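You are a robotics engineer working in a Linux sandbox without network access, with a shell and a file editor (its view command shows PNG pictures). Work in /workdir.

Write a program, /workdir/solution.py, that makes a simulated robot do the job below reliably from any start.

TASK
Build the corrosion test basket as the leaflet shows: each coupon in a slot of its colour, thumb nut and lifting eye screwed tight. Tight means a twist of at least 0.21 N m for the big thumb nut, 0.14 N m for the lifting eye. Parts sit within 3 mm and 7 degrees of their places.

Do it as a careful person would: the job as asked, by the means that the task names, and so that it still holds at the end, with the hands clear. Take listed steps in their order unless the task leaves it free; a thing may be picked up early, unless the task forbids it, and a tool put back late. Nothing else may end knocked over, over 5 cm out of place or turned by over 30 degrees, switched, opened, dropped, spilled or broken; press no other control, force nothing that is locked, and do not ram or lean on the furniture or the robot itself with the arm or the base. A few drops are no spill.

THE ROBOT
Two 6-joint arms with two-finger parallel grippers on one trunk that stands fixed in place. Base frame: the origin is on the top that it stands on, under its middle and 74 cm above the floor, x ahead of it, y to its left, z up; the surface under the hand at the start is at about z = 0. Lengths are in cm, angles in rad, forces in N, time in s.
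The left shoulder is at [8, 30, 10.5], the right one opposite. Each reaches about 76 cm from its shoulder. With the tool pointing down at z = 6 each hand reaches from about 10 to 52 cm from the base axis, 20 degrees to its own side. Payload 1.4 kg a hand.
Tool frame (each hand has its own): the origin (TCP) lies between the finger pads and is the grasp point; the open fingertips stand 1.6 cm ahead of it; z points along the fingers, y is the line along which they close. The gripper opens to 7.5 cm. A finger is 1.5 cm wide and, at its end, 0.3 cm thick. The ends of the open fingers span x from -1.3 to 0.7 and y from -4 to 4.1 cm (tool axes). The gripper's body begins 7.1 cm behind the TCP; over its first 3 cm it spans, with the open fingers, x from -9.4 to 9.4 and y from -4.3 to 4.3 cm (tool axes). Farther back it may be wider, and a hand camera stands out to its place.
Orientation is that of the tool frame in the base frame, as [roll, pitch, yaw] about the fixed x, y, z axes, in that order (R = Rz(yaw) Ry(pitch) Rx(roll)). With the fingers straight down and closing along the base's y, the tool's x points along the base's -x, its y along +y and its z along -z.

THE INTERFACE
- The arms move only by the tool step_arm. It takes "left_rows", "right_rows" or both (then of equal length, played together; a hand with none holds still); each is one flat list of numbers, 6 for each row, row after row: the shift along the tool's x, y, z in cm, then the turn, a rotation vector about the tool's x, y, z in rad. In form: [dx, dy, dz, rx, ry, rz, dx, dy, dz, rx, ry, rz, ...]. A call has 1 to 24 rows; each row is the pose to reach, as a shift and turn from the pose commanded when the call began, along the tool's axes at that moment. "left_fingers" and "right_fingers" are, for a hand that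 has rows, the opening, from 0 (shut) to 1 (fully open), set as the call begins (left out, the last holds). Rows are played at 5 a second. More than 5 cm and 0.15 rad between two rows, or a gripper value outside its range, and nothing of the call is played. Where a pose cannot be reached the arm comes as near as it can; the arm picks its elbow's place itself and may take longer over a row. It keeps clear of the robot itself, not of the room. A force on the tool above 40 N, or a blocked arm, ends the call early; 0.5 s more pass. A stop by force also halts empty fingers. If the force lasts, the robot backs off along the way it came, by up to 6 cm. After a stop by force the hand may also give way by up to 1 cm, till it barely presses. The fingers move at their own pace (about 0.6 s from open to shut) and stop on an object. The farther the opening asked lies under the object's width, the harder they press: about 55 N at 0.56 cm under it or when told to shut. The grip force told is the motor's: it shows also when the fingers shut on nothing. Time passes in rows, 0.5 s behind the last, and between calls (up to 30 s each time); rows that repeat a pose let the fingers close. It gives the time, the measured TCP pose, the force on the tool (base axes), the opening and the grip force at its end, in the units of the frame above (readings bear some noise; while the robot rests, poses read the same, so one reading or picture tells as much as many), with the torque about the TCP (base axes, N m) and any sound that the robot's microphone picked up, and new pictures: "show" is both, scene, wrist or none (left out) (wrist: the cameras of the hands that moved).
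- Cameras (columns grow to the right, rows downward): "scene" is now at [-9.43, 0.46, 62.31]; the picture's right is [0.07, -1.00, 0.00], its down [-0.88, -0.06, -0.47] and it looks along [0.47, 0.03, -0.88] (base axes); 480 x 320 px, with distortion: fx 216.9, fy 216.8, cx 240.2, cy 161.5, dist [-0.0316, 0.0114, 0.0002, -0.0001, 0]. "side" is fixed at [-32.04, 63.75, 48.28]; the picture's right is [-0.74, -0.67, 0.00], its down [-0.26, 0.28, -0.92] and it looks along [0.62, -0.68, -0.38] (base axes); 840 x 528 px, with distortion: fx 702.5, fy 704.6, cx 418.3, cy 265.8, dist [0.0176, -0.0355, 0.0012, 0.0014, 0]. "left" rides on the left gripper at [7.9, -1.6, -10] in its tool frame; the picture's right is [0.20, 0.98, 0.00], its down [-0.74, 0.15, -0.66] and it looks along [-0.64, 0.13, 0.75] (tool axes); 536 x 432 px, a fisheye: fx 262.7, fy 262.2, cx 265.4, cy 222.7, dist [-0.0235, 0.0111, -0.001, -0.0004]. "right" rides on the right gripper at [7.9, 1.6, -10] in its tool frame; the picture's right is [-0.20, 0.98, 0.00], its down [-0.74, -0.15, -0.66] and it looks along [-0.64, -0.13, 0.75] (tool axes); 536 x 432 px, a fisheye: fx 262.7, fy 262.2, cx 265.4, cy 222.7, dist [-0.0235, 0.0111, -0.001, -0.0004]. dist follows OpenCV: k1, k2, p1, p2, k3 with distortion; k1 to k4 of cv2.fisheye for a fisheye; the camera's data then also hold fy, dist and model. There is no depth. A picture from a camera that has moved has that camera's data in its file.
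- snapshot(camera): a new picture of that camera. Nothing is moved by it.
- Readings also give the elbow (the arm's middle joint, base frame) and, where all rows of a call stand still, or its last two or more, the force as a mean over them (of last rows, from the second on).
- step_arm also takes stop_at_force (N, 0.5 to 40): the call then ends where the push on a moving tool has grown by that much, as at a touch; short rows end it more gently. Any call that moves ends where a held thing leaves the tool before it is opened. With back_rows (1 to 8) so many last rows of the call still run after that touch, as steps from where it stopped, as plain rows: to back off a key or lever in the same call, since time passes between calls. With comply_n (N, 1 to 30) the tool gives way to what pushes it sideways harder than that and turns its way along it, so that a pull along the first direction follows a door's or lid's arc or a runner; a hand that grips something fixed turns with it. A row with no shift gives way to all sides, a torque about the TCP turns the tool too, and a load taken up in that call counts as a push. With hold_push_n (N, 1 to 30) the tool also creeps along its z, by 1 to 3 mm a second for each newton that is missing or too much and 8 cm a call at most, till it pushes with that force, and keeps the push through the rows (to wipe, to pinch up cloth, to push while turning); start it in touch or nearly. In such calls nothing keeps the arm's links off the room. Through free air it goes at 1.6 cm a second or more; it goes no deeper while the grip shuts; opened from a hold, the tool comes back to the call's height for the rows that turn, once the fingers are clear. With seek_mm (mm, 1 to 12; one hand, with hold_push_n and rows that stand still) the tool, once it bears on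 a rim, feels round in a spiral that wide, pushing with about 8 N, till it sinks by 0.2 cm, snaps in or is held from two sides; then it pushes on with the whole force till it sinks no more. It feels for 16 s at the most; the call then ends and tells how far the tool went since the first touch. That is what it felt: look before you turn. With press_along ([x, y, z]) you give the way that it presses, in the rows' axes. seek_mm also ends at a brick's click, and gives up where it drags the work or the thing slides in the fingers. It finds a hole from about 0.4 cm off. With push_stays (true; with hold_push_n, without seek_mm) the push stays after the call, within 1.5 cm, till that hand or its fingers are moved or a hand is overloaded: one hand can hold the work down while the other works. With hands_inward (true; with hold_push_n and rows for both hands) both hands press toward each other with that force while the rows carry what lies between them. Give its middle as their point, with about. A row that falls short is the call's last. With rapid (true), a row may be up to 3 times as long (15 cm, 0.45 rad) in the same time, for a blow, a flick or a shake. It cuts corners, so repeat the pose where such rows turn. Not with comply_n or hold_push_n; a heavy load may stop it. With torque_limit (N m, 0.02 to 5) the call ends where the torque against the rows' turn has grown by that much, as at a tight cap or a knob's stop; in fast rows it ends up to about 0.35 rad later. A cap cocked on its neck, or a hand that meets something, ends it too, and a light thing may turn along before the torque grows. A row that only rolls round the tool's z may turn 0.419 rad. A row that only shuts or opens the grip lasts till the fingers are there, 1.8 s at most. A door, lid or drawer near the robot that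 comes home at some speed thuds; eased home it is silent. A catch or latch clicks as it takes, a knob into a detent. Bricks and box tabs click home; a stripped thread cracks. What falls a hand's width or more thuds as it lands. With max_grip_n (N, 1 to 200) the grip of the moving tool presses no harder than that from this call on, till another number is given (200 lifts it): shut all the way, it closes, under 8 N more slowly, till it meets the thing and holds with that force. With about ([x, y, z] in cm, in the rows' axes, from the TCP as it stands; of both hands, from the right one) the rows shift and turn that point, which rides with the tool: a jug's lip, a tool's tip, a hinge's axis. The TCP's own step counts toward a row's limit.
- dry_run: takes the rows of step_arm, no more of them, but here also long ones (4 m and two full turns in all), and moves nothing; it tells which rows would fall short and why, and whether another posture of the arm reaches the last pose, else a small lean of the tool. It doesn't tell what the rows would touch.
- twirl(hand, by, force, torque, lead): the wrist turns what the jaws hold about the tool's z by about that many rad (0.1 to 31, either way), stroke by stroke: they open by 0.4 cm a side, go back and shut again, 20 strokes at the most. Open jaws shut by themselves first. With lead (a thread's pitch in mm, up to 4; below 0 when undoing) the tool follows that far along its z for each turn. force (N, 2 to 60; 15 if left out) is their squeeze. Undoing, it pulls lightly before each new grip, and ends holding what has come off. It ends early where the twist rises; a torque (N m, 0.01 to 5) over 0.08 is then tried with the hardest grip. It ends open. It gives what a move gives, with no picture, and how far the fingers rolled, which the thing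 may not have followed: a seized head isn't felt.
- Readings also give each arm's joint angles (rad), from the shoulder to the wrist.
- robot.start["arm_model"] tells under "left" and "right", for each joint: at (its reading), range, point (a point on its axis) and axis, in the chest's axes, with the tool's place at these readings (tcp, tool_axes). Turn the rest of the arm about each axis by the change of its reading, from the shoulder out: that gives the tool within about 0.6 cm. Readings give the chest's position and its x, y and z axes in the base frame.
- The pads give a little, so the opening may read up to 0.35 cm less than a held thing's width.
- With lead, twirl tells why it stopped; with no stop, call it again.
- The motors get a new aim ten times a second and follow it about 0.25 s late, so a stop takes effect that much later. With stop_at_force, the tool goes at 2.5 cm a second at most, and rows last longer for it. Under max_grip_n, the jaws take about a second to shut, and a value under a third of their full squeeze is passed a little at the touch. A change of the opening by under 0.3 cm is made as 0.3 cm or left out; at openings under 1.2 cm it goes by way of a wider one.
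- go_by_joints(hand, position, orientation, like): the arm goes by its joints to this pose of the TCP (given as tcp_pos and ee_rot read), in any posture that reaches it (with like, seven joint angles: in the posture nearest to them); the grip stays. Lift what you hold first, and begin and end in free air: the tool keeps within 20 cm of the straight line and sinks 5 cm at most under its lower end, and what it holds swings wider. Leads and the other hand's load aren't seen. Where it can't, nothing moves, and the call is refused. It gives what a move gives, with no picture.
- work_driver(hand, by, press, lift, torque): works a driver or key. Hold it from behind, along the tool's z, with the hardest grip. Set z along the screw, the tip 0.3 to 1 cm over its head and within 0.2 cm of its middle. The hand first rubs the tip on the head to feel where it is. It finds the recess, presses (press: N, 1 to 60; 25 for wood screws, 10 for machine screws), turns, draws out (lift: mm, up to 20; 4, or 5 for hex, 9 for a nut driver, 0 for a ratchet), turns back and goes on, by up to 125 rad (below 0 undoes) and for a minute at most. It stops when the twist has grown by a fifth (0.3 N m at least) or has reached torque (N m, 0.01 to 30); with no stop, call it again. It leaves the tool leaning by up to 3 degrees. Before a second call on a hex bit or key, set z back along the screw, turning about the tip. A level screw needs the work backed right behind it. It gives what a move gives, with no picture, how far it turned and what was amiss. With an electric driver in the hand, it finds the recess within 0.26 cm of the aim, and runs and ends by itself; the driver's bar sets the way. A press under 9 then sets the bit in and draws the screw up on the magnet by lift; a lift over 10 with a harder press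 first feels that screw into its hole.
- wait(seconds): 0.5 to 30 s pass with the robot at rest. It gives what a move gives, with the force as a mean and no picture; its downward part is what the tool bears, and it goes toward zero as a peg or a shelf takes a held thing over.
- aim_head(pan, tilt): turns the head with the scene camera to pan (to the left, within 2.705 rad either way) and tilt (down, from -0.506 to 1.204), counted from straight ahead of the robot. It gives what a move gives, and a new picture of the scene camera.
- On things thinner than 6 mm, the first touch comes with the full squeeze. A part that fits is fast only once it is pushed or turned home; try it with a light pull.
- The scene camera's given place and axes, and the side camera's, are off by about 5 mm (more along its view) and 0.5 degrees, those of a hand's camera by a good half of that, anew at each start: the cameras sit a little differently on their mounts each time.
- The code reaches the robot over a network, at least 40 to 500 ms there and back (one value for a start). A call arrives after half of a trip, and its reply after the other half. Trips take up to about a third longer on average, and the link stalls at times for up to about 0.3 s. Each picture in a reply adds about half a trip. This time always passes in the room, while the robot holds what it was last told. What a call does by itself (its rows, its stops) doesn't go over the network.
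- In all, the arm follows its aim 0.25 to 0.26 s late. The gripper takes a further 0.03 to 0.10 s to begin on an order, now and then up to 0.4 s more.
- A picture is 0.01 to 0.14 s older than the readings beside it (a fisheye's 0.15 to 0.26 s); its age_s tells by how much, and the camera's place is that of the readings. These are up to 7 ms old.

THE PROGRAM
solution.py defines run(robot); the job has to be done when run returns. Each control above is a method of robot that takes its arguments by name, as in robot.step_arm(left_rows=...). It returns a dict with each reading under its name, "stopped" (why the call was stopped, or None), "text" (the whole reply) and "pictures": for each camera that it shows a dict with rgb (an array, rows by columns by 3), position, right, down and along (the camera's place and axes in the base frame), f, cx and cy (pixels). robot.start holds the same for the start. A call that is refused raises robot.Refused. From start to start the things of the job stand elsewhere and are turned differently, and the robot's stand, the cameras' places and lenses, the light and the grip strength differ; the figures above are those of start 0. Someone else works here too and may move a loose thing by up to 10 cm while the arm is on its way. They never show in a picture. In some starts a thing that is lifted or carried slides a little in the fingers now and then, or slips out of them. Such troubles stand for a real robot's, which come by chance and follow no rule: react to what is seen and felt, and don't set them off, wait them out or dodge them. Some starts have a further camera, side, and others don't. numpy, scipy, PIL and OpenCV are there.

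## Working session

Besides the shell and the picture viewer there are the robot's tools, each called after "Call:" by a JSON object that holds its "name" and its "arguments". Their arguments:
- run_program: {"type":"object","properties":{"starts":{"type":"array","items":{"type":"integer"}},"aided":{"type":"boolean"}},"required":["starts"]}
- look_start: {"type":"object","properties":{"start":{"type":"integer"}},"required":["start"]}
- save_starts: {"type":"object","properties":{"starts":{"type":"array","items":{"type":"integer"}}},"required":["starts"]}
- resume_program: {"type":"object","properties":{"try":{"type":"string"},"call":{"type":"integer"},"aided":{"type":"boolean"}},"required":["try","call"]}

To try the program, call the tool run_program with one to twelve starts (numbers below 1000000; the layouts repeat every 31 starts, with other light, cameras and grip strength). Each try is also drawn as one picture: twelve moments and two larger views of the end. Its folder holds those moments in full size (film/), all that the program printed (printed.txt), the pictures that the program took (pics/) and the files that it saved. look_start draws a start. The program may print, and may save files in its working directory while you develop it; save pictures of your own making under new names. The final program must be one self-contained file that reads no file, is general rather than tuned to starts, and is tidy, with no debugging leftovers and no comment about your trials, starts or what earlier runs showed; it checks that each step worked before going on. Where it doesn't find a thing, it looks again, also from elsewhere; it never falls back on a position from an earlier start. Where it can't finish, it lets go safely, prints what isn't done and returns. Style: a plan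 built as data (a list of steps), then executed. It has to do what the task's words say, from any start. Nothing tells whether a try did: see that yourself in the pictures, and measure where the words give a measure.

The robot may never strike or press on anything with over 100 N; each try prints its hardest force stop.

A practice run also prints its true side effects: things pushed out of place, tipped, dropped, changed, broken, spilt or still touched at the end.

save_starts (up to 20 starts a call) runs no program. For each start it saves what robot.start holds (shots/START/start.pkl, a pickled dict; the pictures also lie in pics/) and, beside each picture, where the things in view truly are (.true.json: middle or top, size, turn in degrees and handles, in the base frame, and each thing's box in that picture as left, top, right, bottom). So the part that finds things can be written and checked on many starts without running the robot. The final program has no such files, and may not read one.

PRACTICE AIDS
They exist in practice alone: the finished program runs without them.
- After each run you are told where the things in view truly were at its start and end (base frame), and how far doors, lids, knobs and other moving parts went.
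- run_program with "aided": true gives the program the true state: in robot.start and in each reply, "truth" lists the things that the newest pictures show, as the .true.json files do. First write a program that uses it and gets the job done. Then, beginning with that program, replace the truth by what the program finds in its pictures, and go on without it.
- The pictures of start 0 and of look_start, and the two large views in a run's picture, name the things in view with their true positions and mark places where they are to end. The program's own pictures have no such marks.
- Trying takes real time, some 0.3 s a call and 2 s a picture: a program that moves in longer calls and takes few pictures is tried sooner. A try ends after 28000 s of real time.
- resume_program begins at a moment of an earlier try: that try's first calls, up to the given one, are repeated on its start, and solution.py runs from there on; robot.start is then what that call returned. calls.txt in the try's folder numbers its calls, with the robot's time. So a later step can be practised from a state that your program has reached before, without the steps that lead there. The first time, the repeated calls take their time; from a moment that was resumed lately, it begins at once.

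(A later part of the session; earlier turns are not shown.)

```bash
cd /workdir && cat src/j_skills.py
```

```text
# ---------------------------------------------------------------- handling the parts

PECKS = [np.zeros(3)] * 2 + [polar(radius, i * 2 * PI / count + radius) for radius, count in ((0.17, 6), (0.33, 8))
                             for i in range(count)]
PITCH, RACK_DEPTH = 0.125, 1.4
ATTEMPTS = 6
WIGGLES = np.array([0, 2, -2, 4, -4, 6, -6, 9, -9]) * DEG


class Builder:
    """Carries out the steps of the plan."""

    def __init__(self, robot, plan):
        self.bench, self.plan = Bench(robot), plan
        self.eyes, self.planner = Eyes(self.bench), Planner(self.bench)
        self.things, self.arms = self.bench.things, list(self.bench.arms.values())

    # ------------------------------------------------------------ finding things

    def calibrate(self, step):
        """Finds how the cameras sit on the hands, and takes the arms out of the head's view."""
        for arm in self.arms:
            if not arm.parked:
                if not self.eyes.find_mount(arm, arm.look()):
                    self.eyes.find_mount(arm, arm.look())
                arm.follow(np.linspace(arm.joints, PARKED * [0, 1, 1, 1, 1, 1], 6)[1:])
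                self.bench.park(arm)

    def find(self, step):
        """Finds everything, has a close look at it, and numbers the coupons like the slots of their colours."""
        self.survey([name for name in LOOKS if name not in self.things or not self.things[name].sighted])
        small = sorted(("sleeve", "nut", "eye"), key=lambda name: -self.things[name].middle[1])
        left = [name for name in small if self.things[name].middle[1] > 0]
        orders = {}
        for name in ["keeper", "carrier", "foot", *left, "rack", *small[len(left):]]:
            arm, view = self.locate(self.things[name])
            if name in ("carrier", "rack"):
                orders[name] = self.sort_by_metal(arm, view, self.things[name])
        coupons = [thing for thing in self.things.values() if thing.kind == "coupon"]
        for slot, seat in zip(orders["carrier"], [coupons[i].local for i in orders["rack"]]):
            coupons[slot].local = seat

    def sort_by_metal(self, arm, view, thing):
        """The numbers of the two copper, the two brass and the two steel slots or coupons."""
        tints = self.eyes.tints(arm, view, thing)
        for arm, T in self.planner.viewpoints(thing, self.arms)[1:5] + [(None, None)]:
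            redness, greenness = tints.T
            by_redness = np.argsort(-redness)
            order = sorted(by_redness[:4], key=lambda i: greenness[i] - redness[i]) + list(by_redness[4:])
            if -np.diff(redness[by_redness])[3] > 0.25 and np.diff((greenness - redness)[order])[1] > 0.08 and np.isfinite(tints).all():
                return [int(i) for pair in np.reshape(order, (3, 2)) for i in sorted(pair)]
            if arm:
                self.bench.go(arm, T)
                view = self.eyes.look(arm, thing)
                if self.eyes.see(arm, view, thing):
                    fresh = self.eyes.tints(arm, view, thing)
                    tints = np.where(np.isnan(fresh), tints, fresh)
        raise Trouble(f"cannot tell the colours on the {thing.name}")

    def survey(self, names, doubted=()):
        """Finds these things roughly by their colours, less readily at the doubted places."""
        missing, best = list(names), {name: (0.2, None) for name in names}
        for number, survey in enumerate(self.eyes.outlooks()):
            survey.explain([row for thing in self.things.values() if thing.root.name not in missing for row in thing.blocks()])
            for name in list(missing):
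                discs = [part for part in self.bench.family(self.things[name]) if part.kind in ("carrier", "keeper")] \
                    if name == "foot" and name in self.things else []
                for T, likeness in survey.candidates(name, max([part.middle[2] for part in discs], default=None)):
                    likeness *= 0.5 ** sum(norm(T[:2, 3] - place) < 2.5 for place in doubted)
                    if likeness > best[name][0]:
                        best[name] = likeness, T @ at(0, 0, 0, yaw_of(self.things[name].pose) if discs else 0)
                if best[name][1] is not None:
                    thing = self.bench.add(name, best[name][1], EYE_LYING if name == "eye" else None)
                    survey.explain([row for member in self.bench.family(thing) for row in member.blocks()])
                if best[name][0] > 0.5:
                    missing.remove(name)
            if number == 0 and len(names) == len(LOOKS):
                self.bench.clutter = survey.clutter()
            if not missing:
                break
        lost = [name for name in names if best[name][1] is None]
        if lost:
            raise Trouble("cannot find the " + ", ".join(lost))

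    def look_at(self, thing, arms, tries=2):
        """Looks at a thing from above, and from elsewhere if it is not seen. Returns the arm and its view, or None."""
        for arm, T in self.planner.viewpoints(thing, arms)[:tries]:
            self.bench.go(arm, T, None if self.bench.borne_by(arm) else Arm.OPEN)
            view = self.eyes.look(arm, thing)
            if self.eyes.see(arm, view, thing):
                return arm, view
            if self.eyes.scene().is_bare(thing.middle):
                break
        return None

    def locate(self, thing):
        """Has a close look at a thing on the bench, and searches for it if it is not where it was."""
        doubted = []
        for attempt in range(5):
            if attempt:
                self.survey([thing.name], doubted[1:])
            seen = self.look_at(thing, self.arms)
            if seen:
                return seen
            doubted.append(thing.middle[:2])
        raise Trouble(f"cannot make out the {thing.name}")

    def review(self):
        """Finds again whatever has left its place on the bench."""
        scene = self.eyes.scene()
        gone = [thing for thing in self.bench.borne_by(None) if scene.is_bare(thing.middle)]
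        if gone:
            self.survey([thing.name for thing in gone])
        for thing in gone:
            self.locate(thing)

    # ------------------------------------------------------------ taking and leaving

    def pick(self, thing, grip, bearer):
        """Takes hold of a thing that is to go on bearer and lifts it, unless it turns out to stand elsewhere."""
        arm, handle, planned = grip.arm, grip.handle, thing.pose
        arm.handle = handle
        rise, target = 3.0 if thing.lying else handle.hover, grip.goal if bearer is None else inv(bearer.pose) @ grip.goal
        self.bench.go(arm, moved(planned @ grip.hold, rise * UP), handle.width + 1.8)
        if not self.eyes.see(arm, self.eyes.look(arm, thing), thing.root):
            self.locate(thing.root)
            return
        change = twist(inv(planned) @ thing.pose)
        if norm(change[:3]) > 1.2 or norm(change[3:]) > 0.2:
            return
        T = thing.pose @ grip.hold
        if not arm.aim_known:
            arm.settle(moved(T, rise * UP), PAD, 1.0)
        arm.straight(T, moved(T, rise * UP), pace=0.8)
        arm.settle(T, PAD, 0.15)
        arm.fingers(0, handle.squeeze, 5)
        if not handle.fits(arm.gap):
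            raise Trouble(f"the fingers missed the {thing.name}")
        thing.origin, thing.target = (thing.local, thing.bearer), (target, bearer)
        off = twist(inv(arm.pose) @ thing.pose @ grip.hold) * [1, 0, 1, 0, 1, 0]
        thing.local, thing.bearer, arm.load = pose(off[:3], off[3:]) @ inv(grip.hold), arm, handle.weight
        arm.straight(moved(arm.pose, 3.0 * UP), pace=0.7)

    def check_hold(self, thing):
        """Makes sure that the hand still has the thing, and sees how. Returns the picture."""
        arm = thing.bearer
        view = arm.look()
        if not arm.handle.fits(arm.gap):
            raise Trouble(f"the {thing.name} has slipped out of the fingers")
        self.eyes.see(arm, view, thing)
        return view

    def let_go(self, thing):
        """Opens the fingers where the thing rests at its target, and backs away."""
        arm, handle, T = thing.bearer, thing.bearer.handle, thing.bearer.pose
        arm.load = 0.0
        arm.play([arm.command_for(arm.joints)[0]] * 2)
        arm.fingers(handle.width + 0.9, rows=2)
        thing.local, thing.bearer = thing.target
        self.bench.withdraw(arm, T, handle.hover)

    def set_down(self, thing):
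        """Stands a held thing at its target on the bench."""
        arm, goal = thing.bearer, thing.target[0]
        self.bench.go(arm, moved(goal, 3.0 * UP) @ inv(thing.local))
        self.check_hold(thing)
        T = goal @ inv(thing.local)
        arm.straight(moved(T, -0.25 * UP), moved(T, 3.0 * UP), pace=0.5)
        self.let_go(thing)
        self.bench.add(thing.name, goal @ inv(thing.posture))

    def put_back(self, thing):
        thing.target = thing.origin
        if thing.target[1] is None:
            self.set_down(thing)
            self.locate(thing)
        else:
            self.insert(thing, RACK_DEPTH)
            self.let_go(thing)

    def fetch(self, step):
        """Takes the step's part in a grip that suits its place, after putting it down more handily if need be."""
        thing, base = self.things[step.part], self.things[step.on]
        for _ in range(7):
            if thing.held and thing.target[1] is base:
                goal = self.planner.as_held(thing, base.pose @ step.seat, step.depth + 0.8)
                if goal is not None:
                    thing.target = inv(base.pose) @ goal, base
                    return
            if thing.held and thing.target[1] is None:
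                self.set_down(thing)
                self.locate(thing)
            elif thing.held:
                self.put_back(thing)
            self.review()
            goal = base.pose @ step.seat
            grip = direct = self.planner.direct(thing, goal, step.depth + 0.8)[0]
            if direct.merit < 1.2 and thing.bearer is None:
                grip = max(direct, self.planner.detour(thing, goal, step.depth + 0.8), key=lambda grip: grip.merit)
            if not grip.merit:
                raise Trouble(f"no grip suits the {thing.name}")
            self.pick(thing, grip, base if grip is direct else None)
        raise Trouble(f"cannot get hold of the {thing.name}")

    # ------------------------------------------------------------ putting together

    def take_aim(self, thing, depth):
        """Sees the held part and its place in one picture, and brings it over that place."""
        arm, (seat, base) = thing.bearer, thing.target
        before = base.pose
        for T in self.planner.aiming_poses(arm, thing, base.pose @ seat @ at(0, 0, depth))[:3]:
            self.bench.go(arm, T)
            if self.eyes.see(arm, self.check_hold(thing), base.root):
                break
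        else:
            if not self.look_at(base.root, [arm]):
                self.locate(base.root)
        if norm((base.pose - before)[:3, 3]) > 2.0:
            raise Trouble(f"the {base.name} has been moved")
        self.bench.approach(arm, base.pose @ seat @ at(0, 0, depth + 1.0) @ inv(thing.local))

    def push_to(self, arm, thing, seat, height, pace):
        """Lowers the held part along the upright of its seat; returns by how much it stays above that height."""
        now = apply(inv(seat), thing.pose[:3, 3])[2]
        arm.straight(seat @ at(0, 0, height) @ inv(thing.local), seat @ at(0, 0, now) @ inv(thing.local), pace)
        return apply(inv(seat), thing.pose[:3, 3])[2] - height

    def enter(self, arm, thing, seat, height):
        """Holds the part just above the height at which it meets its guide, and tries whether it goes in."""
        T = seat @ at(0, 0, height + 0.35) @ inv(thing.local)
        arm.straight(T, pace=1.0)
        arm.settle(T, thing.local[:3, 3], 0.1)
        return self.push_to(arm, thing, seat, height - 1.0, 0.25) < 0.62

    def insert(self, thing, depth, catch=0.0):
        """Lowers the held part into its place; where it does not go in at once, tries a little to each side."""
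        arm, (seat, base) = thing.bearer, thing.target
        for attempt, peck in enumerate(PECKS):
            if attempt < 2:
                self.take_aim(thing, depth)
            goal = moved(base.pose @ seat, peck)
            if self.enter(arm, thing, goal, depth):
                break
            self.push_to(arm, thing, goal, depth + 0.8, 0.6)
        else:
            raise Trouble(f"the {thing.name} does not go into its place")
        for height in np.arange(depth - 3.5, catch + 0.9, -2.5):
            if self.push_to(arm, thing, goal, height, 0.8) > 1.0:
                raise Trouble(f"the {thing.name} sticks on the rod")
        if catch:
            goal = next((goal @ at(0, 0, 0, yaw) for yaw in WIGGLES
                         if self.enter(arm, thing, goal @ at(0, 0, 0, yaw), catch)), goal)
        if self.push_to(arm, thing, goal, -0.45, 0.5) > (1.1 if catch else 1.5):
            raise Trouble(f"the {thing.name} does not go home")

    def confirm(self, arm, thing):
        if not (self.eyes.see(arm, arm.look(), thing) or self.look_at(thing, [arm], 3)):
            raise Trouble(f"the {thing.name} is not seen in its place")

    def fit(self, step):
        """Puts a part in its place."""
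        thing = self.things[step.part]
        if thing.bearer is not self.things[step.on]:
            self.fetch(step)
            self.insert(thing, step.depth, step.catch)
            self.let_go(thing)
        self.confirm(min(self.arms, key=lambda arm: arm.parked), thing)

    def sweep(self, arm, frame, hold, start, end):
        """Takes the tool round the upright of frame, from one angle to another."""
        angles = np.linspace(start, end, int(abs(end - start) / 0.3) + 2)[1:]
        arm.follow([arm.solve(frame @ at(0, 0, 0, angle) @ hold) for angle in angles], rapid=True)

    def screw(self, step):
        """Screws the part down in half turns, with smaller steps as the twist rises, until it is well past tight."""
        thing, base = self.things[step.part], self.things[step.on]
        grip = self.planner.stroke(thing, base.pose @ step.seat)
        if not grip.merit:
            raise Trouble(f"no hand can turn the {thing.name}")
        arm, hold, heading = grip.arm, grip.hold, np.arctan2(-grip.hold[0, 1], grip.hold[1, 1])
        arm.handle = grip.handle
        angle = wrap(yaw_of(inv(step.seat) @ thing.local) - heading, PI) if thing.kind == "eye" else PI / 2
        self.bench.go(arm, base.pose @ step.seat @ at(0, 0, 0, angle) @ hold, STROKE_GAP)
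        if not self.eyes.see(arm, arm.look(), base):
            self.locate(base)
            raise Trouble(f"the {base.name} is not where it was")
        frame, torque, strained = base.pose @ step.seat, 0.0, 0.0
        arm.settle(frame @ at(0, 0, 0, angle) @ hold, PAD)
        for _ in range(int(2 * step.depth / PITCH) + 8):
            arm.fingers(0, 60, 3)
            while angle > 1e-6 - PI / 2:
                turn = min(PI / 4 if torque < 0.5 * step.torque else 0.14, angle + PI / 2)
                self.sweep(arm, frame, hold, angle, angle - turn)
                angle, torque = angle - turn, arm.twisting()
                thing.local = at(*thing.local[:3, 3], yaw_of(step.seat) + heading + angle)
                strained = (strained + turn) * (torque > 1.2 * step.torque)
                if strained > 0.2 and (torque > step.torque + 0.15 or strained > 1.0):
                    arm.fingers(STROKE_GAP, rows=2)
                    thing.local[:3, 3] = step.seat[:3, 3]
                    self.bench.withdraw(arm, arm.pose, 3.0)
                    return self.confirm(arm, thing)
            arm.fingers(STROKE_GAP, rows=2)
            self.sweep(arm, frame, hold, angle, PI / 2)
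            angle = PI / 2
        raise Trouble(f"the {thing.name} does not get tight")

    def stand(self, step):
        """Stands the foot where the hands can work on it, after making room for it if need be."""
        foot, rest = self.things[step.part], self.plan[self.plan.index(step) + 1:]
        for attempt in range(8):
            thing = self.bench.held()
            if thing:
                self.set_down(thing)
                self.locate(thing)
            if thing is foot:
                return
            self.review()
            grip, cost = self.planner.station(rest)
            thing, grip = cost > 20 and attempt < 4 and self.planner.clearing(rest) or (foot, grip)
            if grip is None:
                return
            self.pick(thing, grip, None)
        raise Trouble("cannot get hold of the foot")

    # ------------------------------------------------------------ carrying out a step

    def recover(self, step):
        """Gets the hands clear after a mishap, and finds out what has become of the step's part."""
        thing, arm = self.bench.held(), min(self.arms, key=lambda arm: arm.parked)
        if not thing:
            if arm.handle and not arm.parked:
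                arm.fingers(max(arm.gap, arm.handle.width + 1.2))
                self.bench.withdraw(arm, arm.pose, arm.handle.hover)
            return
        handle = arm.handle
        places = [(local if bearer is None else bearer.pose @ local, local, bearer) for local, bearer in (thing.target, thing.origin)]
        under = [place for place in places if norm((place[0] - thing.pose)[:2, 3]) < 2.5]
        if handle.fits(arm.gap):
            rise = places[0][0][2, 3] + step.depth + 1.0 - thing.pose[2, 3]
            if under and rise > 0:
                arm.straight(moved(arm.pose, rise * UP), pace=0.8)
            return
        arm.load = 0.0
        if under:
            thing.local, thing.bearer = under[0][1:]
        else:
            thing.local, thing.bearer = at(*thing.middle[:2], 0, yaw_of(thing.pose)) @ thing.posture, None
        self.bench.withdraw(arm, arm.pose, handle.hover)
        if thing.bearer is None:
            self.bench.add(thing.name, thing.pose @ inv(thing.posture))
            self.locate(thing)

    def perform(self, step):
        """Carries out a step, and tries again after a mishap."""
        for attempt in range(ATTEMPTS):
            try:
                if attempt:
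                    self.recover(step)
                return getattr(self, step.action)(step)
            except Trouble:
                if attempt == ATTEMPTS - 1:
                    raise

    def finish(self, step):
        """Puts back whatever is still held, and takes both hands away."""
        if self.bench.held():
            self.put_back(self.bench.held())
        for arm in self.arms:
            self.bench.park(arm)
```

```bash
cd /workdir && cat src/i_sight.py src/g_bench.py
```

```text
# ---------------------------------------------------------------- seeing

OUTLOOKS = [("right", 45, -14), ("left", 22, -15), ("left", 45, 14), ("right", 22, 15)]


class Eyes:
    """Finds things in the pictures and keeps the bench's notes up to date."""

    def __init__(self, bench):
        self.bench = bench

    def scene(self):
        survey = Survey(View(self.bench.robot.snapshot(camera="scene")["pictures"]["scene"]))
        survey.explain(BASES)
        return survey

    def outlooks(self):
        """Surveys of the bench: from the head, then from the hands where they are empty."""
        bench = self.bench
        for arm in bench.arms.values():
            bench.park(arm)
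        bench.robot.aim_head(pan=0.0, tilt=1.1)
        yield self.scene()
        for side, x, y in OUTLOOKS:
            arm = bench.arms[side]
            if not bench.borne_by(arm):
                bench.go(arm, tool((x, y, 0), np.arctan2(*([x, y, 0] - SHOULDERS[side])[::-1][1:]), 0.55) @ at(0, 0, -23), Arm.OPEN)
                survey = Survey(arm.look())
                survey.explain(BASES)
                for way in (1, -1):
                    survey.cover(apply(arm.pose, [(x, way * y, z) for y in (3.4, 6.2) for x, z in ((1, 2), (-1, 2), (1, -7), (-10, -7))]))
                survey.colours[int(0.6 * len(survey.colours)):] = Survey.NAMES.index("known")
                yield survey

    def screens(self, arm, but):
        """The solids that may hide something from the arm's camera."""
        others = [thing for thing in self.bench.things.values() if thing not in but]
        return [solid_at(arm.pose, solid) for solid in hand_solids(arm.gap)] \
            + [solid for thing in others for solid in thing.solids(thing.pose)]

    @staticmethod
    def model(frame, shown, members=()):
        """The edges of the shown things in the axes of frame; each of the members may hide them."""
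        poses = {thing: inv(frame) @ thing.pose for thing in [*shown, *members]}
        solids = {thing: thing.solids(poses[thing]) for thing in members}

        def edges(eye):
            rows = []
            for thing in shown:
                own = placed(poses[thing], thing.edges(apply(inv(poses[thing]), eye)))
                others = [solid for other in members if other is not thing for solid in solids[other]]
                rows.append(own[~hidden(eye, own[:, :3] + 0.12 * UP, others, 0.08)])
            return np.concatenate(rows)
        return edges

    def find_mount(self, arm, view):
        """Finds the camera's place on the hand from the outline of the open fingers."""
        calibration, edges = self.bench.calibration, finger_edges(arm.gap)
        predict = lambda state: inv(arm.mount @ calibration.mount_error(arm.side, state))
        found = fit(view, lambda eye: edges, view.pose @ predict(None), [0.3] * 3 + [0.004] * 3, (), (9, 7, 5, 3, 2, 1.5, 1.5))
        noise = np.diag(np.square([0.02, 0.01, 0.03, 0.003, 0.003, 0.003]))
        return found.share > 0.7 and calibration.update(predict, calibration.slots[arm.side][9:],
                                                        inv(view.pose) @ found.pose, found.information, noise)

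    def spread(self, arm, T, slots=(), landmark=None):
        """How far something at T, or a landmark, may seem to lie off, by what the calibration does not know."""
        calibration = self.bench.calibration
        predict = lambda state: inv(arm.camera(state)) @ (calibration.landmark(landmark, state) if landmark else T)
        J = calibration.jacobian(predict, np.r_[calibration.slots[arm.side], slots].astype(int))
        return np.sqrt(np.diag(J @ calibration.covariance @ J.T + 4 * calibration.PLAY))

    def sight(self, arm, view, thing, in_passing=False):
        """Fits a landmark with what it bears, and lets the calibration learn from it."""
        calibration, name, family = self.bench.calibration, thing.name, self.bench.family(thing)
        shown = [member for member in family if name == "rack" or member.kind in Calibration.LANDMARKS]
        model, screens = self.model(thing.pose, shown, family), self.screens(arm, family)
        spread = self.spread(arm, None, calibration.slots[name], name)
        heights = np.array([0, -1, 1, -2, 2]) * max(spread[2], 0.2)
        guesses, span = [calibration.landmark(name) @ at(0, 0, z) for z in heights], max(2.5 * spread[:2].max(), 0.8)
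        if in_passing and len(visible_edges(view, model, guesses[0], screens)) < 60:
            return False
        loose, step = np.maximum(spread, [0.5, 0.5, 0.25, 0, 0, 0.05]), max(0.12, span / 18)
        reaches = (3, 2, 1.5, 1.5) if spread[3:].max() < 0.012 else (8, 6, 5, 4, 3, 2, 1.5, 1.5)
        if not thing.sighted and name == "rack":
            guesses = [guess @ at(0, 0, 0, yaw * DEG + half) for guess in guesses for yaw in (-4, 0, 4) for half in (0, PI)]
        elif not thing.sighted:
            def round_edges(eye):
                edges = model(eye)
                return edges[np.abs(np.linalg.norm(edges[:, :2], axis=1) - 3.5) > 2.05]
            turn = 55 if len(family) > 1 else 180
            rough = fit(view, round_edges, search(view, round_edges, guesses, span, step, screens), loose, screens, reaches)
            guesses, span = [rough.pose @ at(0, 0, 0, yaw) for yaw in np.arange(-turn, turn, 2.5) * DEG], 0.0
        found = fit(view, model, search(view, model, guesses, span, step, screens), loose, screens, reaches)
        if found.share < (0.75 if in_passing else 0.6) or found.count < 25 or (not thing.sighted and found.information[5, 5] < 1e4):
            return False
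        seen = inv(view.pose) @ found.pose
        learn = lambda: calibration.update(lambda state: inv(arm.camera(state)) @ calibration.landmark(name, state),
                                           np.r_[calibration.slots[arm.side], calibration.slots[name]],
                                           seen, found.information / (4 if in_passing else 1), calibration.PLAY)
        if not (thing.sighted and learn()):
            if in_passing:
                return False
            calibration.put(name, found.pose, (2.0, 2.0, 0.3))
            if not learn():
                return False
        for landmark in self.bench.borne_by(None):
            if landmark.name in Calibration.LANDMARKS:
                landmark.local = calibration.landmark(landmark.name)
        view.pose = arm.camera()
        if not in_passing:
            thing.local, thing.sighted = view.pose @ seen, True
        return True

    def look(self, arm, but):
        """A picture of the arm's camera; the calibration learns from the landmarks that it shows besides this thing."""
        view = arm.look()
        for thing in self.bench.borne_by(None):
            if thing.name in Calibration.LANDMARKS and thing.sighted and thing is not but.root \
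                    and norm(thing.middle - view.pose[:3, 3]) < 38:
                self.sight(arm, view, thing, in_passing=True)
        return view

    def spot(self, arm, view, thing):
        """Fits a small part on the bench."""
        frame, screens, lying = thing.pose @ inv(thing.posture), self.screens(arm, [thing]), thing.lying
        model, frame = self.model(frame, [thing]), at(*frame[:2, 3], 0, yaw_of(frame))
        height = self.spread(arm, frame)[2]
        yaws = np.arange(0, 360, 12) * DEG if lying and not thing.sighted else (0.0,)
        guess = search(view, model, [frame @ at(0, 0, 0, yaw) for yaw in yaws], 2.0 if thing.sighted else 3.5, 0.15, screens)
        found = fit(view, model, guess, [1, 1, height, 0.005, 0.005, 0.2 if lying else 0.01], screens)
        if found.share < (0.42 if thing.kind == "eye" else 0.55) or found.count < 15:
            return False
        thing.local, thing.sighted = at(*found.pose[:3, 3], yaw_of(found.pose)) @ thing.posture, True
        return True

    def variants(self, frame, thing):
        """The thing's edges as they are lit on the bench, and, less to be trusted, against any background."""
        lit = self.model(frame, [thing])
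        return (lit, 0.0), (lambda eye: np.maximum(lit(eye), [-np.inf] * 9 + [1]), 0.1)

    def refine(self, arm, view, thing):
        """Whether a part is seen where it is to sit on another."""
        screens, spread = self.screens(arm, [thing]), [0.08, 0.08, 0.1, 0.02, 0.02, 0.05]
        yaws, least = (np.array([0, 15, -15, 30, 45]) * DEG, 0.35) if thing.kind == "eye" else ((0.0,), 0.48)
        for yaw in yaws:
            for model, doubt in self.variants(thing.pose, thing):
                found = fit(view, model, thing.pose @ at(0, 0, 0, yaw), spread, screens, (3, 2, 1.5, 1.5))
                if found.share - doubt > least and found.count >= 8:
                    return True
        return False

    def in_hand(self, arm, view, thing):
        """Fits a held part, which may have slid or swivelled between the fingers."""
        frame, screens = arm.pose @ pose(PAD), self.screens(arm, [thing])
        swivelled, options = [frame @ pose(rotvec=(0, angle * DEG, 0)) for angle in range(-15, 16, 3)], []
        sunk = [moved(frame, -depth * UP) for depth in np.arange(-0.2, 1.45, 0.05)]
        for model, handicap in self.variants(frame, thing):
            slid = search(view, model, swivelled, 0.9, 0.1, screens, frame[:3, [0, 2]].T)
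            for guess, doubt in ((frame, 0.0), (search(view, model, sunk, 0.0, 1.0, screens), 0.05), (slid, 0.15)):
                found = fit(view, model, guess, [0.15, 0.05, 0.08, 0.01, 0.025, 0.015], screens, (4, 3, 2, 1.5, 1.5))
                options.append((found.share * (found.count >= 8) - doubt - handicap, found.pose))
        share, T = max(options, key=lambda option: option[0])
        if share > 0.4:
            thing.local = inv(arm.pose) @ T @ inv(frame) @ thing.pose
        return share > 0.4

    def see(self, arm, view, thing):
        """Fits a thing wherever it is noted to be; False if it is not there."""
        if thing.bearer is arm:
            return self.in_hand(arm, view, thing)
        if thing.bearer is not None:
            return self.see(arm, view, thing.root) and self.refine(arm, view, thing)
        return self.sight(arm, view, thing) if thing.name in Calibration.LANDMARKS else self.spot(arm, view, thing)

    def tints(self, arm, view, thing):
        """Redness and greenness of the carrier's six slot marks or of the rack's six coupons; NaN for one out of sight."""
        if thing.kind == "carrier":
            marks = [(x, y, 1.82) for x in np.linspace(2.9, 4.3, 5) for y in (-0.56, 0.56)]
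            patches = [(thing, apply(thing.pose @ at(0, 0, 0, i * PI / 3), marks)) for i in range(6)]
        else:
            face = [(x, 0, z) for x in (-0.5, 0, 0.5) for z in np.linspace(3.5, 6.5, 5)]
            patches = [(part, apply(part.pose, face)) for part in self.bench.borne_by(thing) if part.kind == "coupon"]
        tints = np.full((6, 2), np.nan)
        for i, (part, points) in enumerate(patches):
            uv = view.project(points)
            clear = view.inside(uv) & ~hidden(view.pose[:3, 3], points, self.screens(arm, [part]), 0.1)
            if clear.sum() >= 3:
                red, green, blue = np.log(np.maximum(np.median(view.sample(uv[clear]), 0), 0) + 4)
                tints[i] = red - blue, green - blue
        return tints
# ---------------------------------------------------------------- what is on the bench

RACK_SEATS = {
    **{f"coupon {i + 1}": ("coupon", at(4.2 * i - 10.5, 3.0, 0.4, PI / 2)) for i in range(6)},
    **{f"guard rod {i + 1}": ("guard", at(2.1 + 4.2 * i, -3.2, 0.4)) for i in range(3)},
    "washer": ("washer", at(-10.5, -3.2, 2.8)),
}
BENCH_TOP, MAST = (*cylinder(200, -5, 0), 0), (*cylinder(3.2, 0, 60, -1.0), 0)
# The bases of the mast and of the arms.
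BASES = [(*cylinder(5.4, 0, 5.5), 0), (*cylinder(4.4, 0, 12), 0)] + [
    row for x, y, _ in SHOULDERS.values() for row in ((*cylinder(5.0, 0, 15, x, y), 0), (x, y, 3.7, 10.1, 0, 0, 0.4, 0))]
CLUTTER_HEIGHT = 17.0
PARKED = np.array([1.5, 0.0, 1.35, 1.3, 0, 0])
MARGINS = (3.0, 2.2, 1.2, 0.7, 0.3)


class Bench:
    """The arms, the things as last seen, and ways to move among them."""

    def __init__(self, robot):
        self.robot = robot
        self.calibration = Calibration()
        self.arms = {side: Arm(robot, side, self.calibration) for side in SHOULDERS}
        self.things = {}
        self.clutter = np.full(MAP.shape[:2], 99.0)
        self.random = np.random.default_rng(0)

    def add(self, name, T, posture=None):
        """Notes a thing that rests on the bench, roughly at the place T."""
        thing = self.things.setdefault(name, Thing(name, name, T))
        thing.posture = thing.posture if posture is None else posture
        thing.local, thing.bearer, thing.sighted = T @ thing.posture, None, False
        if name in Calibration.LANDMARKS:
            self.calibration.put(name, T)
        if name == "rack" and "washer" not in self.things:
            self.things.update({part: Thing(part, kind, seat, thing) for part, (kind, seat) in RACK_SEATS.items()})
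        return thing

    def borne_by(self, bearer):
        return [thing for thing in self.things.values() if thing.bearer is bearer]

    def held(self):
        return next((thing for thing in self.things.values() if thing.held), None)

    def family(self, thing):
        return [thing] + [member for child in self.borne_by(thing) for member in self.family(child)]

    def load_of(self, arm):
        return [member for held in self.borne_by(arm) for member in self.family(held)]

    def obstacles(self, arm=None, but=()):
        """The blocks that are in the way, with the parked arm if they are asked for the other one."""
        standing = [thing for thing in self.things.values() if thing not in but and thing.root.bearer is None]
        parked = [(*cylinder(7.5, 0, 42, x, y), 0) for side, (x, y, _) in SHOULDERS.items() if arm and side != arm.side]
        return np.array([BENCH_TOP, MAST] + BASES + parked + [row for thing in standing for row in thing.blocks()])

    def balls(self, arm, gap):
        """The hand and what it holds as balls in the tool's axes."""
        balls = [hand_balls(arm.side, gap)]
        for thing in self.load_of(arm):
            own = thing.balls()
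            balls.append(np.c_[apply(inv(arm.pose) @ thing.pose, own[:, :3]), own[:, 3]])
        return np.concatenate(balls)

    def room(self, poses, balls, blocks):
        """For each pose, how far each ball stays from the blocks and the clutter."""
        points = balls[:, :3] @ np.swapaxes(poses[:, :3, :3], 1, 2) + poses[:, None, :3, 3]
        low, high = points.min((0, 1)) - 5, points.max((0, 1)) + 5
        size = blocks[:, 2:5].sum(1)[:, None]
        near = ((blocks[:, :2] + size > low[:2]) & (blocks[:, :2] - size < high[:2])).all(1) & (blocks[:, 6] > low[2])
        free = np.hypot(self.clutter[cells_of(points)], np.maximum(points[..., 2] - CLUTTER_HEIGHT, 0))
        if near.any():
            free = np.minimum(free, distances(points.astype(np.float32), blocks[near].astype(np.float32)).min(2))
        return free - balls[:, 3]

    def route(self, arm, goal, gap, margin):
        """Joint angles to pass on the way to the tool pose goal: straight there, or by way of places higher up.

        The way keeps the margin from everything, except near its ends. None if there is no such way."""
        balls, blocks = self.balls(arm, gap), self.obstacles(arm)
        first, last = arm.joints, arm.solve(goal)
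        ends = forward(arm.side, [first, last])
        room = self.room(ends, balls, blocks)

        def free(a, b):
            count = int(norm((b - a) * JOINT_LEVERS) / 1.0) + 2
            poses = forward(arm.side, np.linspace(a, b, count))
            away = np.linalg.norm(poses[:, None, :3, 3] - ends[:, :3, 3], axis=2)
            needed = np.minimum(margin, (np.minimum(room, 1.0).min(1) - 0.2 + 0.09 * margin * away).min(1))
            return all((self.room(poses[i::4], balls, blocks).min(1) >= needed[i::4]).all() for i in range(min(4, count)))

        def above(T, q, rise):
            for lean in (0, 10, 20, 30, 45, 60):
                raised = moved(T, rise * UP)
                raised[:3, :3] = pose(rotvec=polar(lean * DEG, q[0] - PI / 2))[:3, :3] @ T[:3, :3]
                if arm.slack(raised) > 0.05:
                    return [inverse(arm.side, raised)]
            return []

        def anywhere(q):
            turn = q[0] + self.random.normal(0, 0.3)
            place = SHOULDERS[arm.side] + polar(self.random.uniform(18, 42), turn, self.random.uniform(4, 20))
            T = tool(place, turn + self.random.uniform(-1, 1), self.random.uniform(0.3, 0.9))
            return [inverse(arm.side, T)] if arm.slack(T) > 0.05 else []

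        if free(first, last):
            return [last]
        outs, ins = [first], [last]
        for rise in (2, 4, 7, 11, 16, 22) + (None,) * 60:
            for near, far, T in ((outs, ins, ends[0]), (ins, outs, ends[1])):
                for q in above(T, near[0], rise) if rise else anywhere(near[0]):
                    parent = next((way for way in near if free(way[-6:], q)), None)
                    if parent is None:
                        continue
                    near.append(np.r_[parent, q])
                    for other in far:
                        if free(q, other[-6:]):
                            a, b = (near[-1], other) if near is outs else (other, near[-1])
                            return list(a.reshape(-1, 6)[1:]) + list(b.reshape(-1, 6)[::-1])
        return None

    def go(self, arm, goal, opening=None):
        """Brings the tool to the pose goal, clear of everything, with the other arm out of the way."""
        for other in self.arms.values():
            if other is not arm:
                self.park(other)
        self.travel(arm, goal, opening)

    def travel(self, arm, goal, opening=None, widest=2.2):
        routes = (self.route(arm, goal, max(arm.gap, opening or 0), margin) for margin in MARGINS if margin <= widest)
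        route, path, last = next(filter(None, routes), None), [], arm.joints
        if route is None:
            arm.shunned.append(arm.reading_for(arm.solve(goal)))
            raise Trouble(f"the {arm.side} arm finds no free way")
        for q in route:
            count = int(norm((q - last) * JOINT_LEVERS) / (3.0 if arm.load > 8 else 5.5)) + 2
            path += list(last + np.outer(0.5 - 0.5 * np.cos(np.arange(1, count + 1) * PI / count), q - last))
            last = q
        arm.parked = False
        arm.follow(np.array(path), opening=opening)

    def approach(self, arm, goal):
        """A short move, in a straight line if nothing is in the way."""
        start = arm.pose
        poses = np.array([between(start, goal, share) for share in np.linspace(0, 1, 12)])
        if arm.slack(poses).min() > 0 and self.room(poses, self.balls(arm, arm.gap), self.obstacles(arm)).min() > 0.1:
            if norm(goal[:3, 3] - start[:3, 3]) > 1.5:
                arm.straight(goal)
        else:
            self.travel(arm, goal, widest=1.2)

    def withdraw(self, arm, T, rise):
        """Takes the open fingers off what they held at the tool pose T: upward, or backward where there is more room."""
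        balls, blocks, options = self.balls(arm, arm.gap), self.obstacles(arm), []
        for way in (UP, UP - T[:3, 2], -T[:3, 2], -T[:3, 2] * [1, 1, 0] + 0.01 * UP):
            poses = np.array([moved(T, way / norm(way) * far) for far in np.linspace(0.3, rise, 8)])
            poses = poses[np.cumprod(arm.slack(poses) > 0) > 0]
            if len(poses):
                room = self.room(poses, balls, blocks).min(1)
                options.append((min(room.min(), 0.25) * 10 + min(room[-1], 1.0) + len(poses) / 8 - 0.05 * len(options), poses[-1]))
        if options:
            arm.straight(max(options, key=lambda option: option[0])[1], T, pace=0.8)

    def park(self, arm):
        if not arm.parked:
            self.travel(arm, forward(arm.side, PARKED * [1 if arm.side == "left" else -1, 1, 1, 1, 1, 1]), widest=3.0)
            arm.parked = True
```

```bash
cd /workdir && cat src/h_plan.py
```

```text
# ---------------------------------------------------------------- choosing grips

PAD = np.array([0.05, 0.0, 1.1])
YAWS = np.arange(24) * 15 * DEG


class Handle:
    """The ways to hold a kind of part: one for each lean and yaw of the tool, with the pads on the part's axis.

    tip is the height of the fingertips on the part; keyed parts are held at these yaws only;
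    a part looks the same when turned by symmetry steps of yaw."""

    def __init__(self, kind, tip, width, weight, symmetry=1, keyed=range(24), leans=range(-30, 51, 10)):
        self.width, self.weight, self.symmetry = width, weight, symmetry
        self.squeeze = 60 if weight > 1.5 else 35
        self.hover = KINDS[kind][1][-1][-1] - tip + 1.2
        sink = lambda lean: 0 if kind == "eye" else 0.45 * np.cos(lean) + 0.62 * abs(np.sin(lean))
        self.holds = np.array([[tool((tip + sink(lean)) * UP, yaw, lean) @ pose(-PAD) for yaw in YAWS]
                               for lean in np.array(leans) * DEG])
        balls = hand_balls("left", width + 1.8)
        points = balls[:, :3] @ np.swapaxes(self.holds[..., :3, :3], -1, -2) + self.holds[..., None, :3, 3]
        room = distances(points, np.array(Thing(kind, kind, np.eye(4)).blocks())).min(-1) - balls[:, 3]
        self.usable = (room / needed_room(balls)).min(-1) > 0.7
        self.usable[:, [i for i in range(24) if i not in keyed]] = False

    def fits(self, gap):
        """Whether fingers that have shut to this gap hold the part."""
        return gap > 0.06 and abs(gap - self.width + 0.08) < 0.35


def needed_room(balls):
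    """The fingertips may come closer to things than the rest of the hand."""
    return 0.12 + 0.07 * np.linalg.norm(balls[:, :3] - PAD, axis=1) * (balls[:, 2] < 0.5)


HANDLES = {
    "foot": Handle("foot", 10.5, 0.8, 12.3, 24),
    "carrier": Handle("carrier", 2.05, 2.4, 3.3, 24, leans=(-25, -20, -15, 0, 15, 30, 45)),
    "sleeve": Handle("sleeve", 2.3, 1.8, 0.0),
    "coupon": Handle("coupon", 5.4, 0.3, 0.3, 12, (0, 12), range(-30, 51, 5)),
    "guard": Handle("guard", 5.6, 1.0, 0.4),
    "keeper": Handle("keeper", 1.05, 2.4, 1.0, 8),
    "washer": Handle("washer", -0.2, 2.5, 0.0),
    "nut": Handle("nut", 0.25, 3.2, 0.4),
    "eye": Handle("eye", EYE_RING, 3.1, 0.4, 1, (6, 18), (80, 85, 90, 100, 110)),
}
# The eye is moved about on the bench, and screwed, by its collar.
MOVING_HANDLES = {**HANDLES, "eye": Handle("eye", 0.9, 2.1, 0.4, 1, (6, 18), (*range(-140, -59, 10), *range(60, 131, 10), 140, 145))}
TURNING_HANDLES = {**HANDLES, "eye": Handle("eye", 0.8, 2.1, 0.4, 1, (0, 12), range(-10, 21, 5))}
STROKE_GAP = 5.2
BEST_STATION = np.array([21.0, 1.0])


def penalty(merit):
    """What a grip of this merit costs when ways of doing the whole job are compared."""
    return (2.6 - merit) ** 2 + 8 * max(1 - merit, 0) if merit else 50


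class Grip:
    """An arm, a handle, one of its holds (the tool's pose in the part's axes), and where the part is to be put."""

    def __init__(self, merit, arm=None, handle=None, hold=None, goal=None):
        self.merit, self.arm, self.handle, self.hold, self.goal = merit, arm, handle, hold, goal


class Planner:
    """Finds the arm and the grip that suit a part both where it is and where it is to go."""

    def __init__(self, bench):
        self.bench = bench

    def merits(self, arm, thing, tools, width, spare, rise):
        """How well each tool pose suits a grip of this width, opened by spare, reached from rise above; 0: not at all."""
        slack = np.minimum(arm.slack(tools), arm.slack(moved(tools, rise * UP)))
        merits, reached = np.zeros(len(tools)), slack > 0.04
        if reached.any():
            balls = np.r_[hand_balls(arm.side, width + spare), finger_balls(width)]
            room = self.bench.room(tools[reached], balls, self.bench.obstacles(arm, self.bench.family(thing)))
            ratio = room / needed_room(balls)
            tips, rest = ratio[:, balls[:, 2] > 0.5].min(1), ratio[:, balls[:, 2] <= 0.5].min(1)
            lean = np.arccos(np.clip(-tools[reached, 2, 2], -1, 1))
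            ease = np.minimum(slack[reached] / 0.2, 1) + np.minimum(rest / 2, 1) + 0.6 - 0.5 * lean
            merits[reached] = np.maximum(ease, 0) * np.clip((rest - 0.4) / 0.5, 0, 1) ** 2 * (tips > 0.3)
        return merits

    def rate(self, arm, thing, handle, T, rise, wanted, spare):
        """The merits of the handle's wanted holds on the thing at pose T."""
        merits = np.zeros(wanted.shape)
        merits[wanted] = self.merits(arm, thing, T @ handle.holds[wanted], handle.width, spare, rise)
        return merits

    def at_rest(self, arm, thing, T, wanted=True, handles=HANDLES):
        handle = handles[thing.kind]
        return self.rate(arm, thing, handle, T, 3.0 if tilt_of(T) > 0.3 else handle.hover, handle.usable & wanted, 1.8)

    def at_goal(self, arm, thing, goal, rise):
        """Merits at the goal, by the tool's lean and its yaw in the goal's axes."""
        handle = HANDLES[thing.kind]
        wanted = np.any([np.roll(handle.usable, i, 1) for i in range(0, 24, handle.symmetry)], 0)
        return self.rate(arm, thing, handle, goal, rise, wanted, 0.9)

    def pair(self, arm, thing, T, places, goal):
        """The arm's best grip on the thing at pose T, given the merits of its holds at the goal."""
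        handle, picks = HANDLES[thing.kind], self.at_rest(arm, thing, T, places.any(1)[:, None])
        shifts = np.arange(0, 24, handle.symmetry)
        turned_places = np.array([np.roll(places, -shift, 1) for shift in shifts])
        least = np.minimum(picks, turned_places)
        merit = (least > 0) * (0.7 * least + 0.15 * (picks + turned_places))
        k, lean, yaw = np.unravel_index(merit.argmax(), merit.shape)
        return Grip(merit[k, lean, yaw], arm, handle, handle.holds[lean, yaw], goal @ at(0, 0, 0, YAWS[shifts[k]]))

    def direct(self, thing, goal, rise):
        """The best grip for taking the thing straight to the goal, and the best merit at the goal alone."""
        grips, best_place = [], 0.0
        for arm in self.bench.arms.values():
            places = self.at_goal(arm, thing, goal, rise)
            grips.append(self.pair(arm, thing, thing.grounded, places, goal))
            best_place = max(best_place, places.max())
        return max(grips, key=lambda grip: grip.merit), best_place

    def as_held(self, thing, goal, rise):
        """Of the poses that look the same as the goal, the best one for a thing as it is held; None if none will do."""
        goals = np.array([goal @ at(0, 0, 0, yaw) for yaw in YAWS[::thing.bearer.handle.symmetry]])
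        merits = self.merits(thing.bearer, thing, goals @ inv(thing.local), thing.bearer.handle.width, 0.9, rise)
        return goals[merits.argmax()] if merits.any() else None

    def free_places(self, radius, but):
        """Places between the arms where a thing of this radius can stand, and the room around it there."""
        places = np.array([(x, y, 0.5) for x in np.arange(12, 42, 1.5) for y in np.arange(-24, 24.1, 1.5)])
        blocks = self.bench.obstacles(but=but)[1:]
        blocks[:, 5] = 0
        room = np.minimum(distances(places, blocks).min(1), self.bench.clutter[cells_of(places)] - 2) - radius
        return places[room > 1.2, :2], room[room > 1.2]

    def detour(self, thing, goal, rise, aside=0.0):
        """The best grip for putting the thing down, at least aside from the goal, where it can go straight there."""
        handle, arms = MOVING_HANDLES[thing.kind], list(self.bench.arms.values())
        picks = {arm: self.at_rest(arm, thing, thing.grounded, True, MOVING_HANDLES) for arm in arms}
        places = {arm: self.at_goal(arm, thing, goal, rise) for arm in arms}
        spots, room = self.free_places(max(thing.shape[0][4], 2.5), self.bench.family(thing))
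        reach = np.array([np.linalg.norm(spots - shoulder[:2], axis=1) for shoulder in SHOULDERS.values()])
        order = np.argsort(np.maximum(reach.max(0), 38) - 2 * np.minimum(room, 6))
        best, tried = Grip(0.0), []
        for spot in spots[order]:
            if len(tried) == 12 or best.merit > 1.8:
                break
            if norm(spot - goal[:2, 3]) > aside and all(norm(spot - other) > 5 for other in tried):
                tried.append(spot)
                for T in (at(*spot, 0, yaw) @ thing.posture for yaw in YAWS[::2]):
                    onward = max(self.pair(arm, thing, T, places[arm], goal).merit for arm in arms)
                    for arm in arms if onward > best.merit else ():
                        there = self.at_rest(arm, thing, T, picks[arm] > 0, MOVING_HANDLES)
                        merits = np.minimum(np.minimum(picks[arm], there), onward)
                        if merits.max() > best.merit:
                            best = Grip(merits.max(), arm, handle, handle.holds.reshape(-1, 4, 4)[merits.argmax()], T)
        return best

    def stroke(self, thing, T):
        """The best arm and hold for half turns of a part at T; the hold is the one in the middle of the stroke."""
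        handle, grips = TURNING_HANDLES[thing.kind], []
        for arm in self.bench.arms.values():
            wanted = np.tile(handle.usable.any(1)[:, None], 24)
            merits = self.rate(arm, thing, handle, T, 0.0, wanted, STROKE_GAP - handle.width)
            merits = np.min([np.roll(merits, shift, 1) for shift in range(-6, 7)], 0)
            grips.append(Grip(merits.max(), arm, handle, handle.holds.reshape(-1, 4, 4)[merits.argmax()], T))
        return max(grips, key=lambda grip: grip.merit)

    def viewpoints(self, thing, arms):
        """Arms and tool poses for a clear look at a thing, the best first and each well apart from the others."""
        bench, target, options = self.bench, thing.middle, []
        solids = [solid for other in bench.things.values() if other.root is not thing.root for solid in other.solids(other.pose)]
        back = {"rack": 17, "foot": 15, "carrier": 11, "keeper": 11}.get(thing.kind, 8) + 4 * (not thing.sighted)
        for arm in arms:
            heading = np.arctan2(*(target - SHOULDERS[arm.side])[1::-1])
            choices = np.array([(yaw, lean) for yaw in range(-90, 91, 15) for lean in range(0, 61, 10)]) * DEG
            tools = np.array([tool(target, heading + yaw, lean) @ at(0, 0, -back) for yaw, lean in choices])
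            slack = arm.slack(tools)
            room = bench.room(tools, bench.balls(arm, Arm.OPEN), bench.obstacles(arm)).min(1)
            merit = (np.minimum(slack / 0.3, 1) + np.minimum(room / 4, 1) - 0.2 * np.abs(choices[:, 0])
                     - np.abs(choices[:, 1] - 0.35) - 0.02 * norm(target - SHOULDERS[arm.side]) - 0.6 * arm.parked)
            options += [(merit[i], arm, tools[i]) for i in np.flatnonzero((slack > 0.08) & (room > 2.3))
                        if not hidden((tools[i] @ arm.mount)[:3, 3], target[None], solids, 1.0)[0]]
        chosen = []
        for _, arm, T in sorted(options, key=lambda option: -option[0]):
            if all(norm((T @ arm.mount - S @ other.mount)[:3, 3]) > 9 for other, S in chosen):
                chosen.append((arm, T))
        return chosen

    def aiming_poses(self, arm, thing, entry):
        """Tool poses near the part's entry from which the camera sees past what the hand holds, the best first.

        The end of a slender part should show against the bare bench."""
        bench, options = self.bench, []
        asides = (7.5, 10.5, 13.5) if thing.shape[0][4] > 3 else (0.5, 2.5, 4.0, 5.5)
        standing = [solid for other in bench.things.values() if not other.held for solid in other.solids(other.pose)]
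        shifts = [polar(aside, yaw, rise) for aside in asides for yaw in YAWS[::2] for rise in (1.6, 3.0)]
        tools = np.array([moved(entry, shift) @ inv(thing.local) for shift in shifts])
        room = bench.room(tools, bench.balls(arm, arm.gap), bench.obstacles(arm)).min(1)
        marks = [polar(5.6, yaw, 2.0) for yaw in YAWS[::2]] + [z * UP for z in (6, 9, 12, 14.5)]
        marks = np.r_[apply(bench.things["foot"].pose, marks), [entry[:3, 3]] * 4]
        for T, shift, slack, free in zip(tools, shifts, arm.slack(tools), room):
            if slack > 0.03 and free > 0.3:
                camera = T @ arm.mount
                solids = [solid_at(T, solid) for solid in hand_solids(arm.gap)] + thing.solids(T @ thing.local)
                ahead = apply(inv(camera), marks)
                clear = ~hidden(camera[:3, 3], marks, solids, 0.2) & (np.hypot(*ahead.T[:2]) < 1.1 * ahead[:, 2])
                merit = 5 * min(clear.mean(), 0.75) + min(slack / 0.2, 1) + min(free, 1) - 0.13 * norm(shift)
                if thing.kind in ("coupon", "guard"):
                    ends = apply(T @ thing.local, np.outer([-1.5, -0.7, 0, 1, 2.5], UP))
                    merit -= hidden(camera[:3, 3], ends, standing, 0.4).mean()
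                    merit -= hidden(camera[:3, 3], 3 * ends[:3] - 2 * camera[:3, 3], standing, 0.4).mean()
                options.append((merit, T))
        chosen = []
        for _, T in sorted(options, key=lambda option: -option[0]):
            if all(norm((T - other)[:3, 3]) > 3 for other in chosen):
                chosen.append(T)
        return chosen

    def rehearse(self, steps, station, limit):
        """The cost of the steps with the foot at this station; gives up at the limit."""
        things, cost = self.bench.things, 0.0
        before = [(thing, thing.local, thing.bearer) for thing in things.values()]
        things["foot"].local = station
        for step in steps:
            if cost >= limit:
                break
            thing = things[step.part]
            goal = things[step.on].pose @ step.seat
            if step.action == "screw":
                merit = self.stroke(thing, goal).merit
            else:
                grip, at_goal = self.direct(thing, goal, step.depth + 0.8)
                merit = grip.merit
                if merit < 0.45 * at_goal and thing.bearer is None:
                    at_rest = max(self.at_rest(arm, thing, thing.grounded, True, MOVING_HANDLES).max()
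                                  for arm in self.bench.arms.values())
                    merit = max(merit, 0.45 * min(at_rest, at_goal))
            thing.local, thing.bearer = step.seat, things[step.on]
            cost += penalty(merit)
        for thing, local, bearer in before:
            thing.local, thing.bearer = local, bearer
        return cost

    def clearing(self, steps):
        """A part that lies where the foot would stand best, and a grip that moves it aside; None if there is none."""
        things = self.bench.things
        gap = lambda step: norm(things[step.part].middle[:2] - BEST_STATION) - things[step.part].shape[0][4]
        for step in sorted((step for step in steps if step.action == "fit"), key=gap):
            thing = things[step.part]
            if thing.bearer is None and gap(step) < 9:
                grip = self.detour(thing, at(*BEST_STATION) @ step.seat, step.depth + 0.8, 11 + thing.shape[0][4])
                if grip.merit > 1:
                    return thing, grip
        return None

    def station(self, steps):
        """Where to build: a grip that moves the foot there (None where it stands well as it is), and the cost."""
        foot = self.bench.things["foot"]
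        spots, room = self.free_places(6.0, [foot])
        left, right = (np.linalg.norm(spots - shoulder[:2], axis=1) for shoulder in SHOULDERS.values())
        awkward = (np.maximum(left - 35, 0) + np.maximum(right - 32, 0) + np.maximum(26 - np.minimum(left, right), 0)
                   + np.maximum(18 - spots[:, 0], 0) + np.maximum(3 - room, 0))
        best, least, tried = None, self.rehearse(steps, foot.pose, np.inf) - 1.0, []
        for spot in spots[np.argsort(awkward)]:
            if len(tried) >= (5 if least < 5.5 else 12 if least < 9 else 30):
                break
            if all(norm(spot - other) > 3.5 for other in tried):
                tried.append(spot)
                for yaws in YAWS.reshape(6, 4).T:
                    grips = [self.direct(foot, at(*spot, 0, yaw_of(foot.pose) + yaw), 5.5)[0] for yaw in yaws]
                    options = [(0.3 * penalty(grip.merit), grip) for grip in grips if grip.merit]
                    if options:
                        cost, grip = min(options, key=lambda pair: pair[0] + self.rehearse(steps[:1], pair[1].goal, np.inf))
                        cost += self.rehearse(steps, grip.goal, least - cost)
                        if cost < least:
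                            best, least = grip, cost
        return best, least
```

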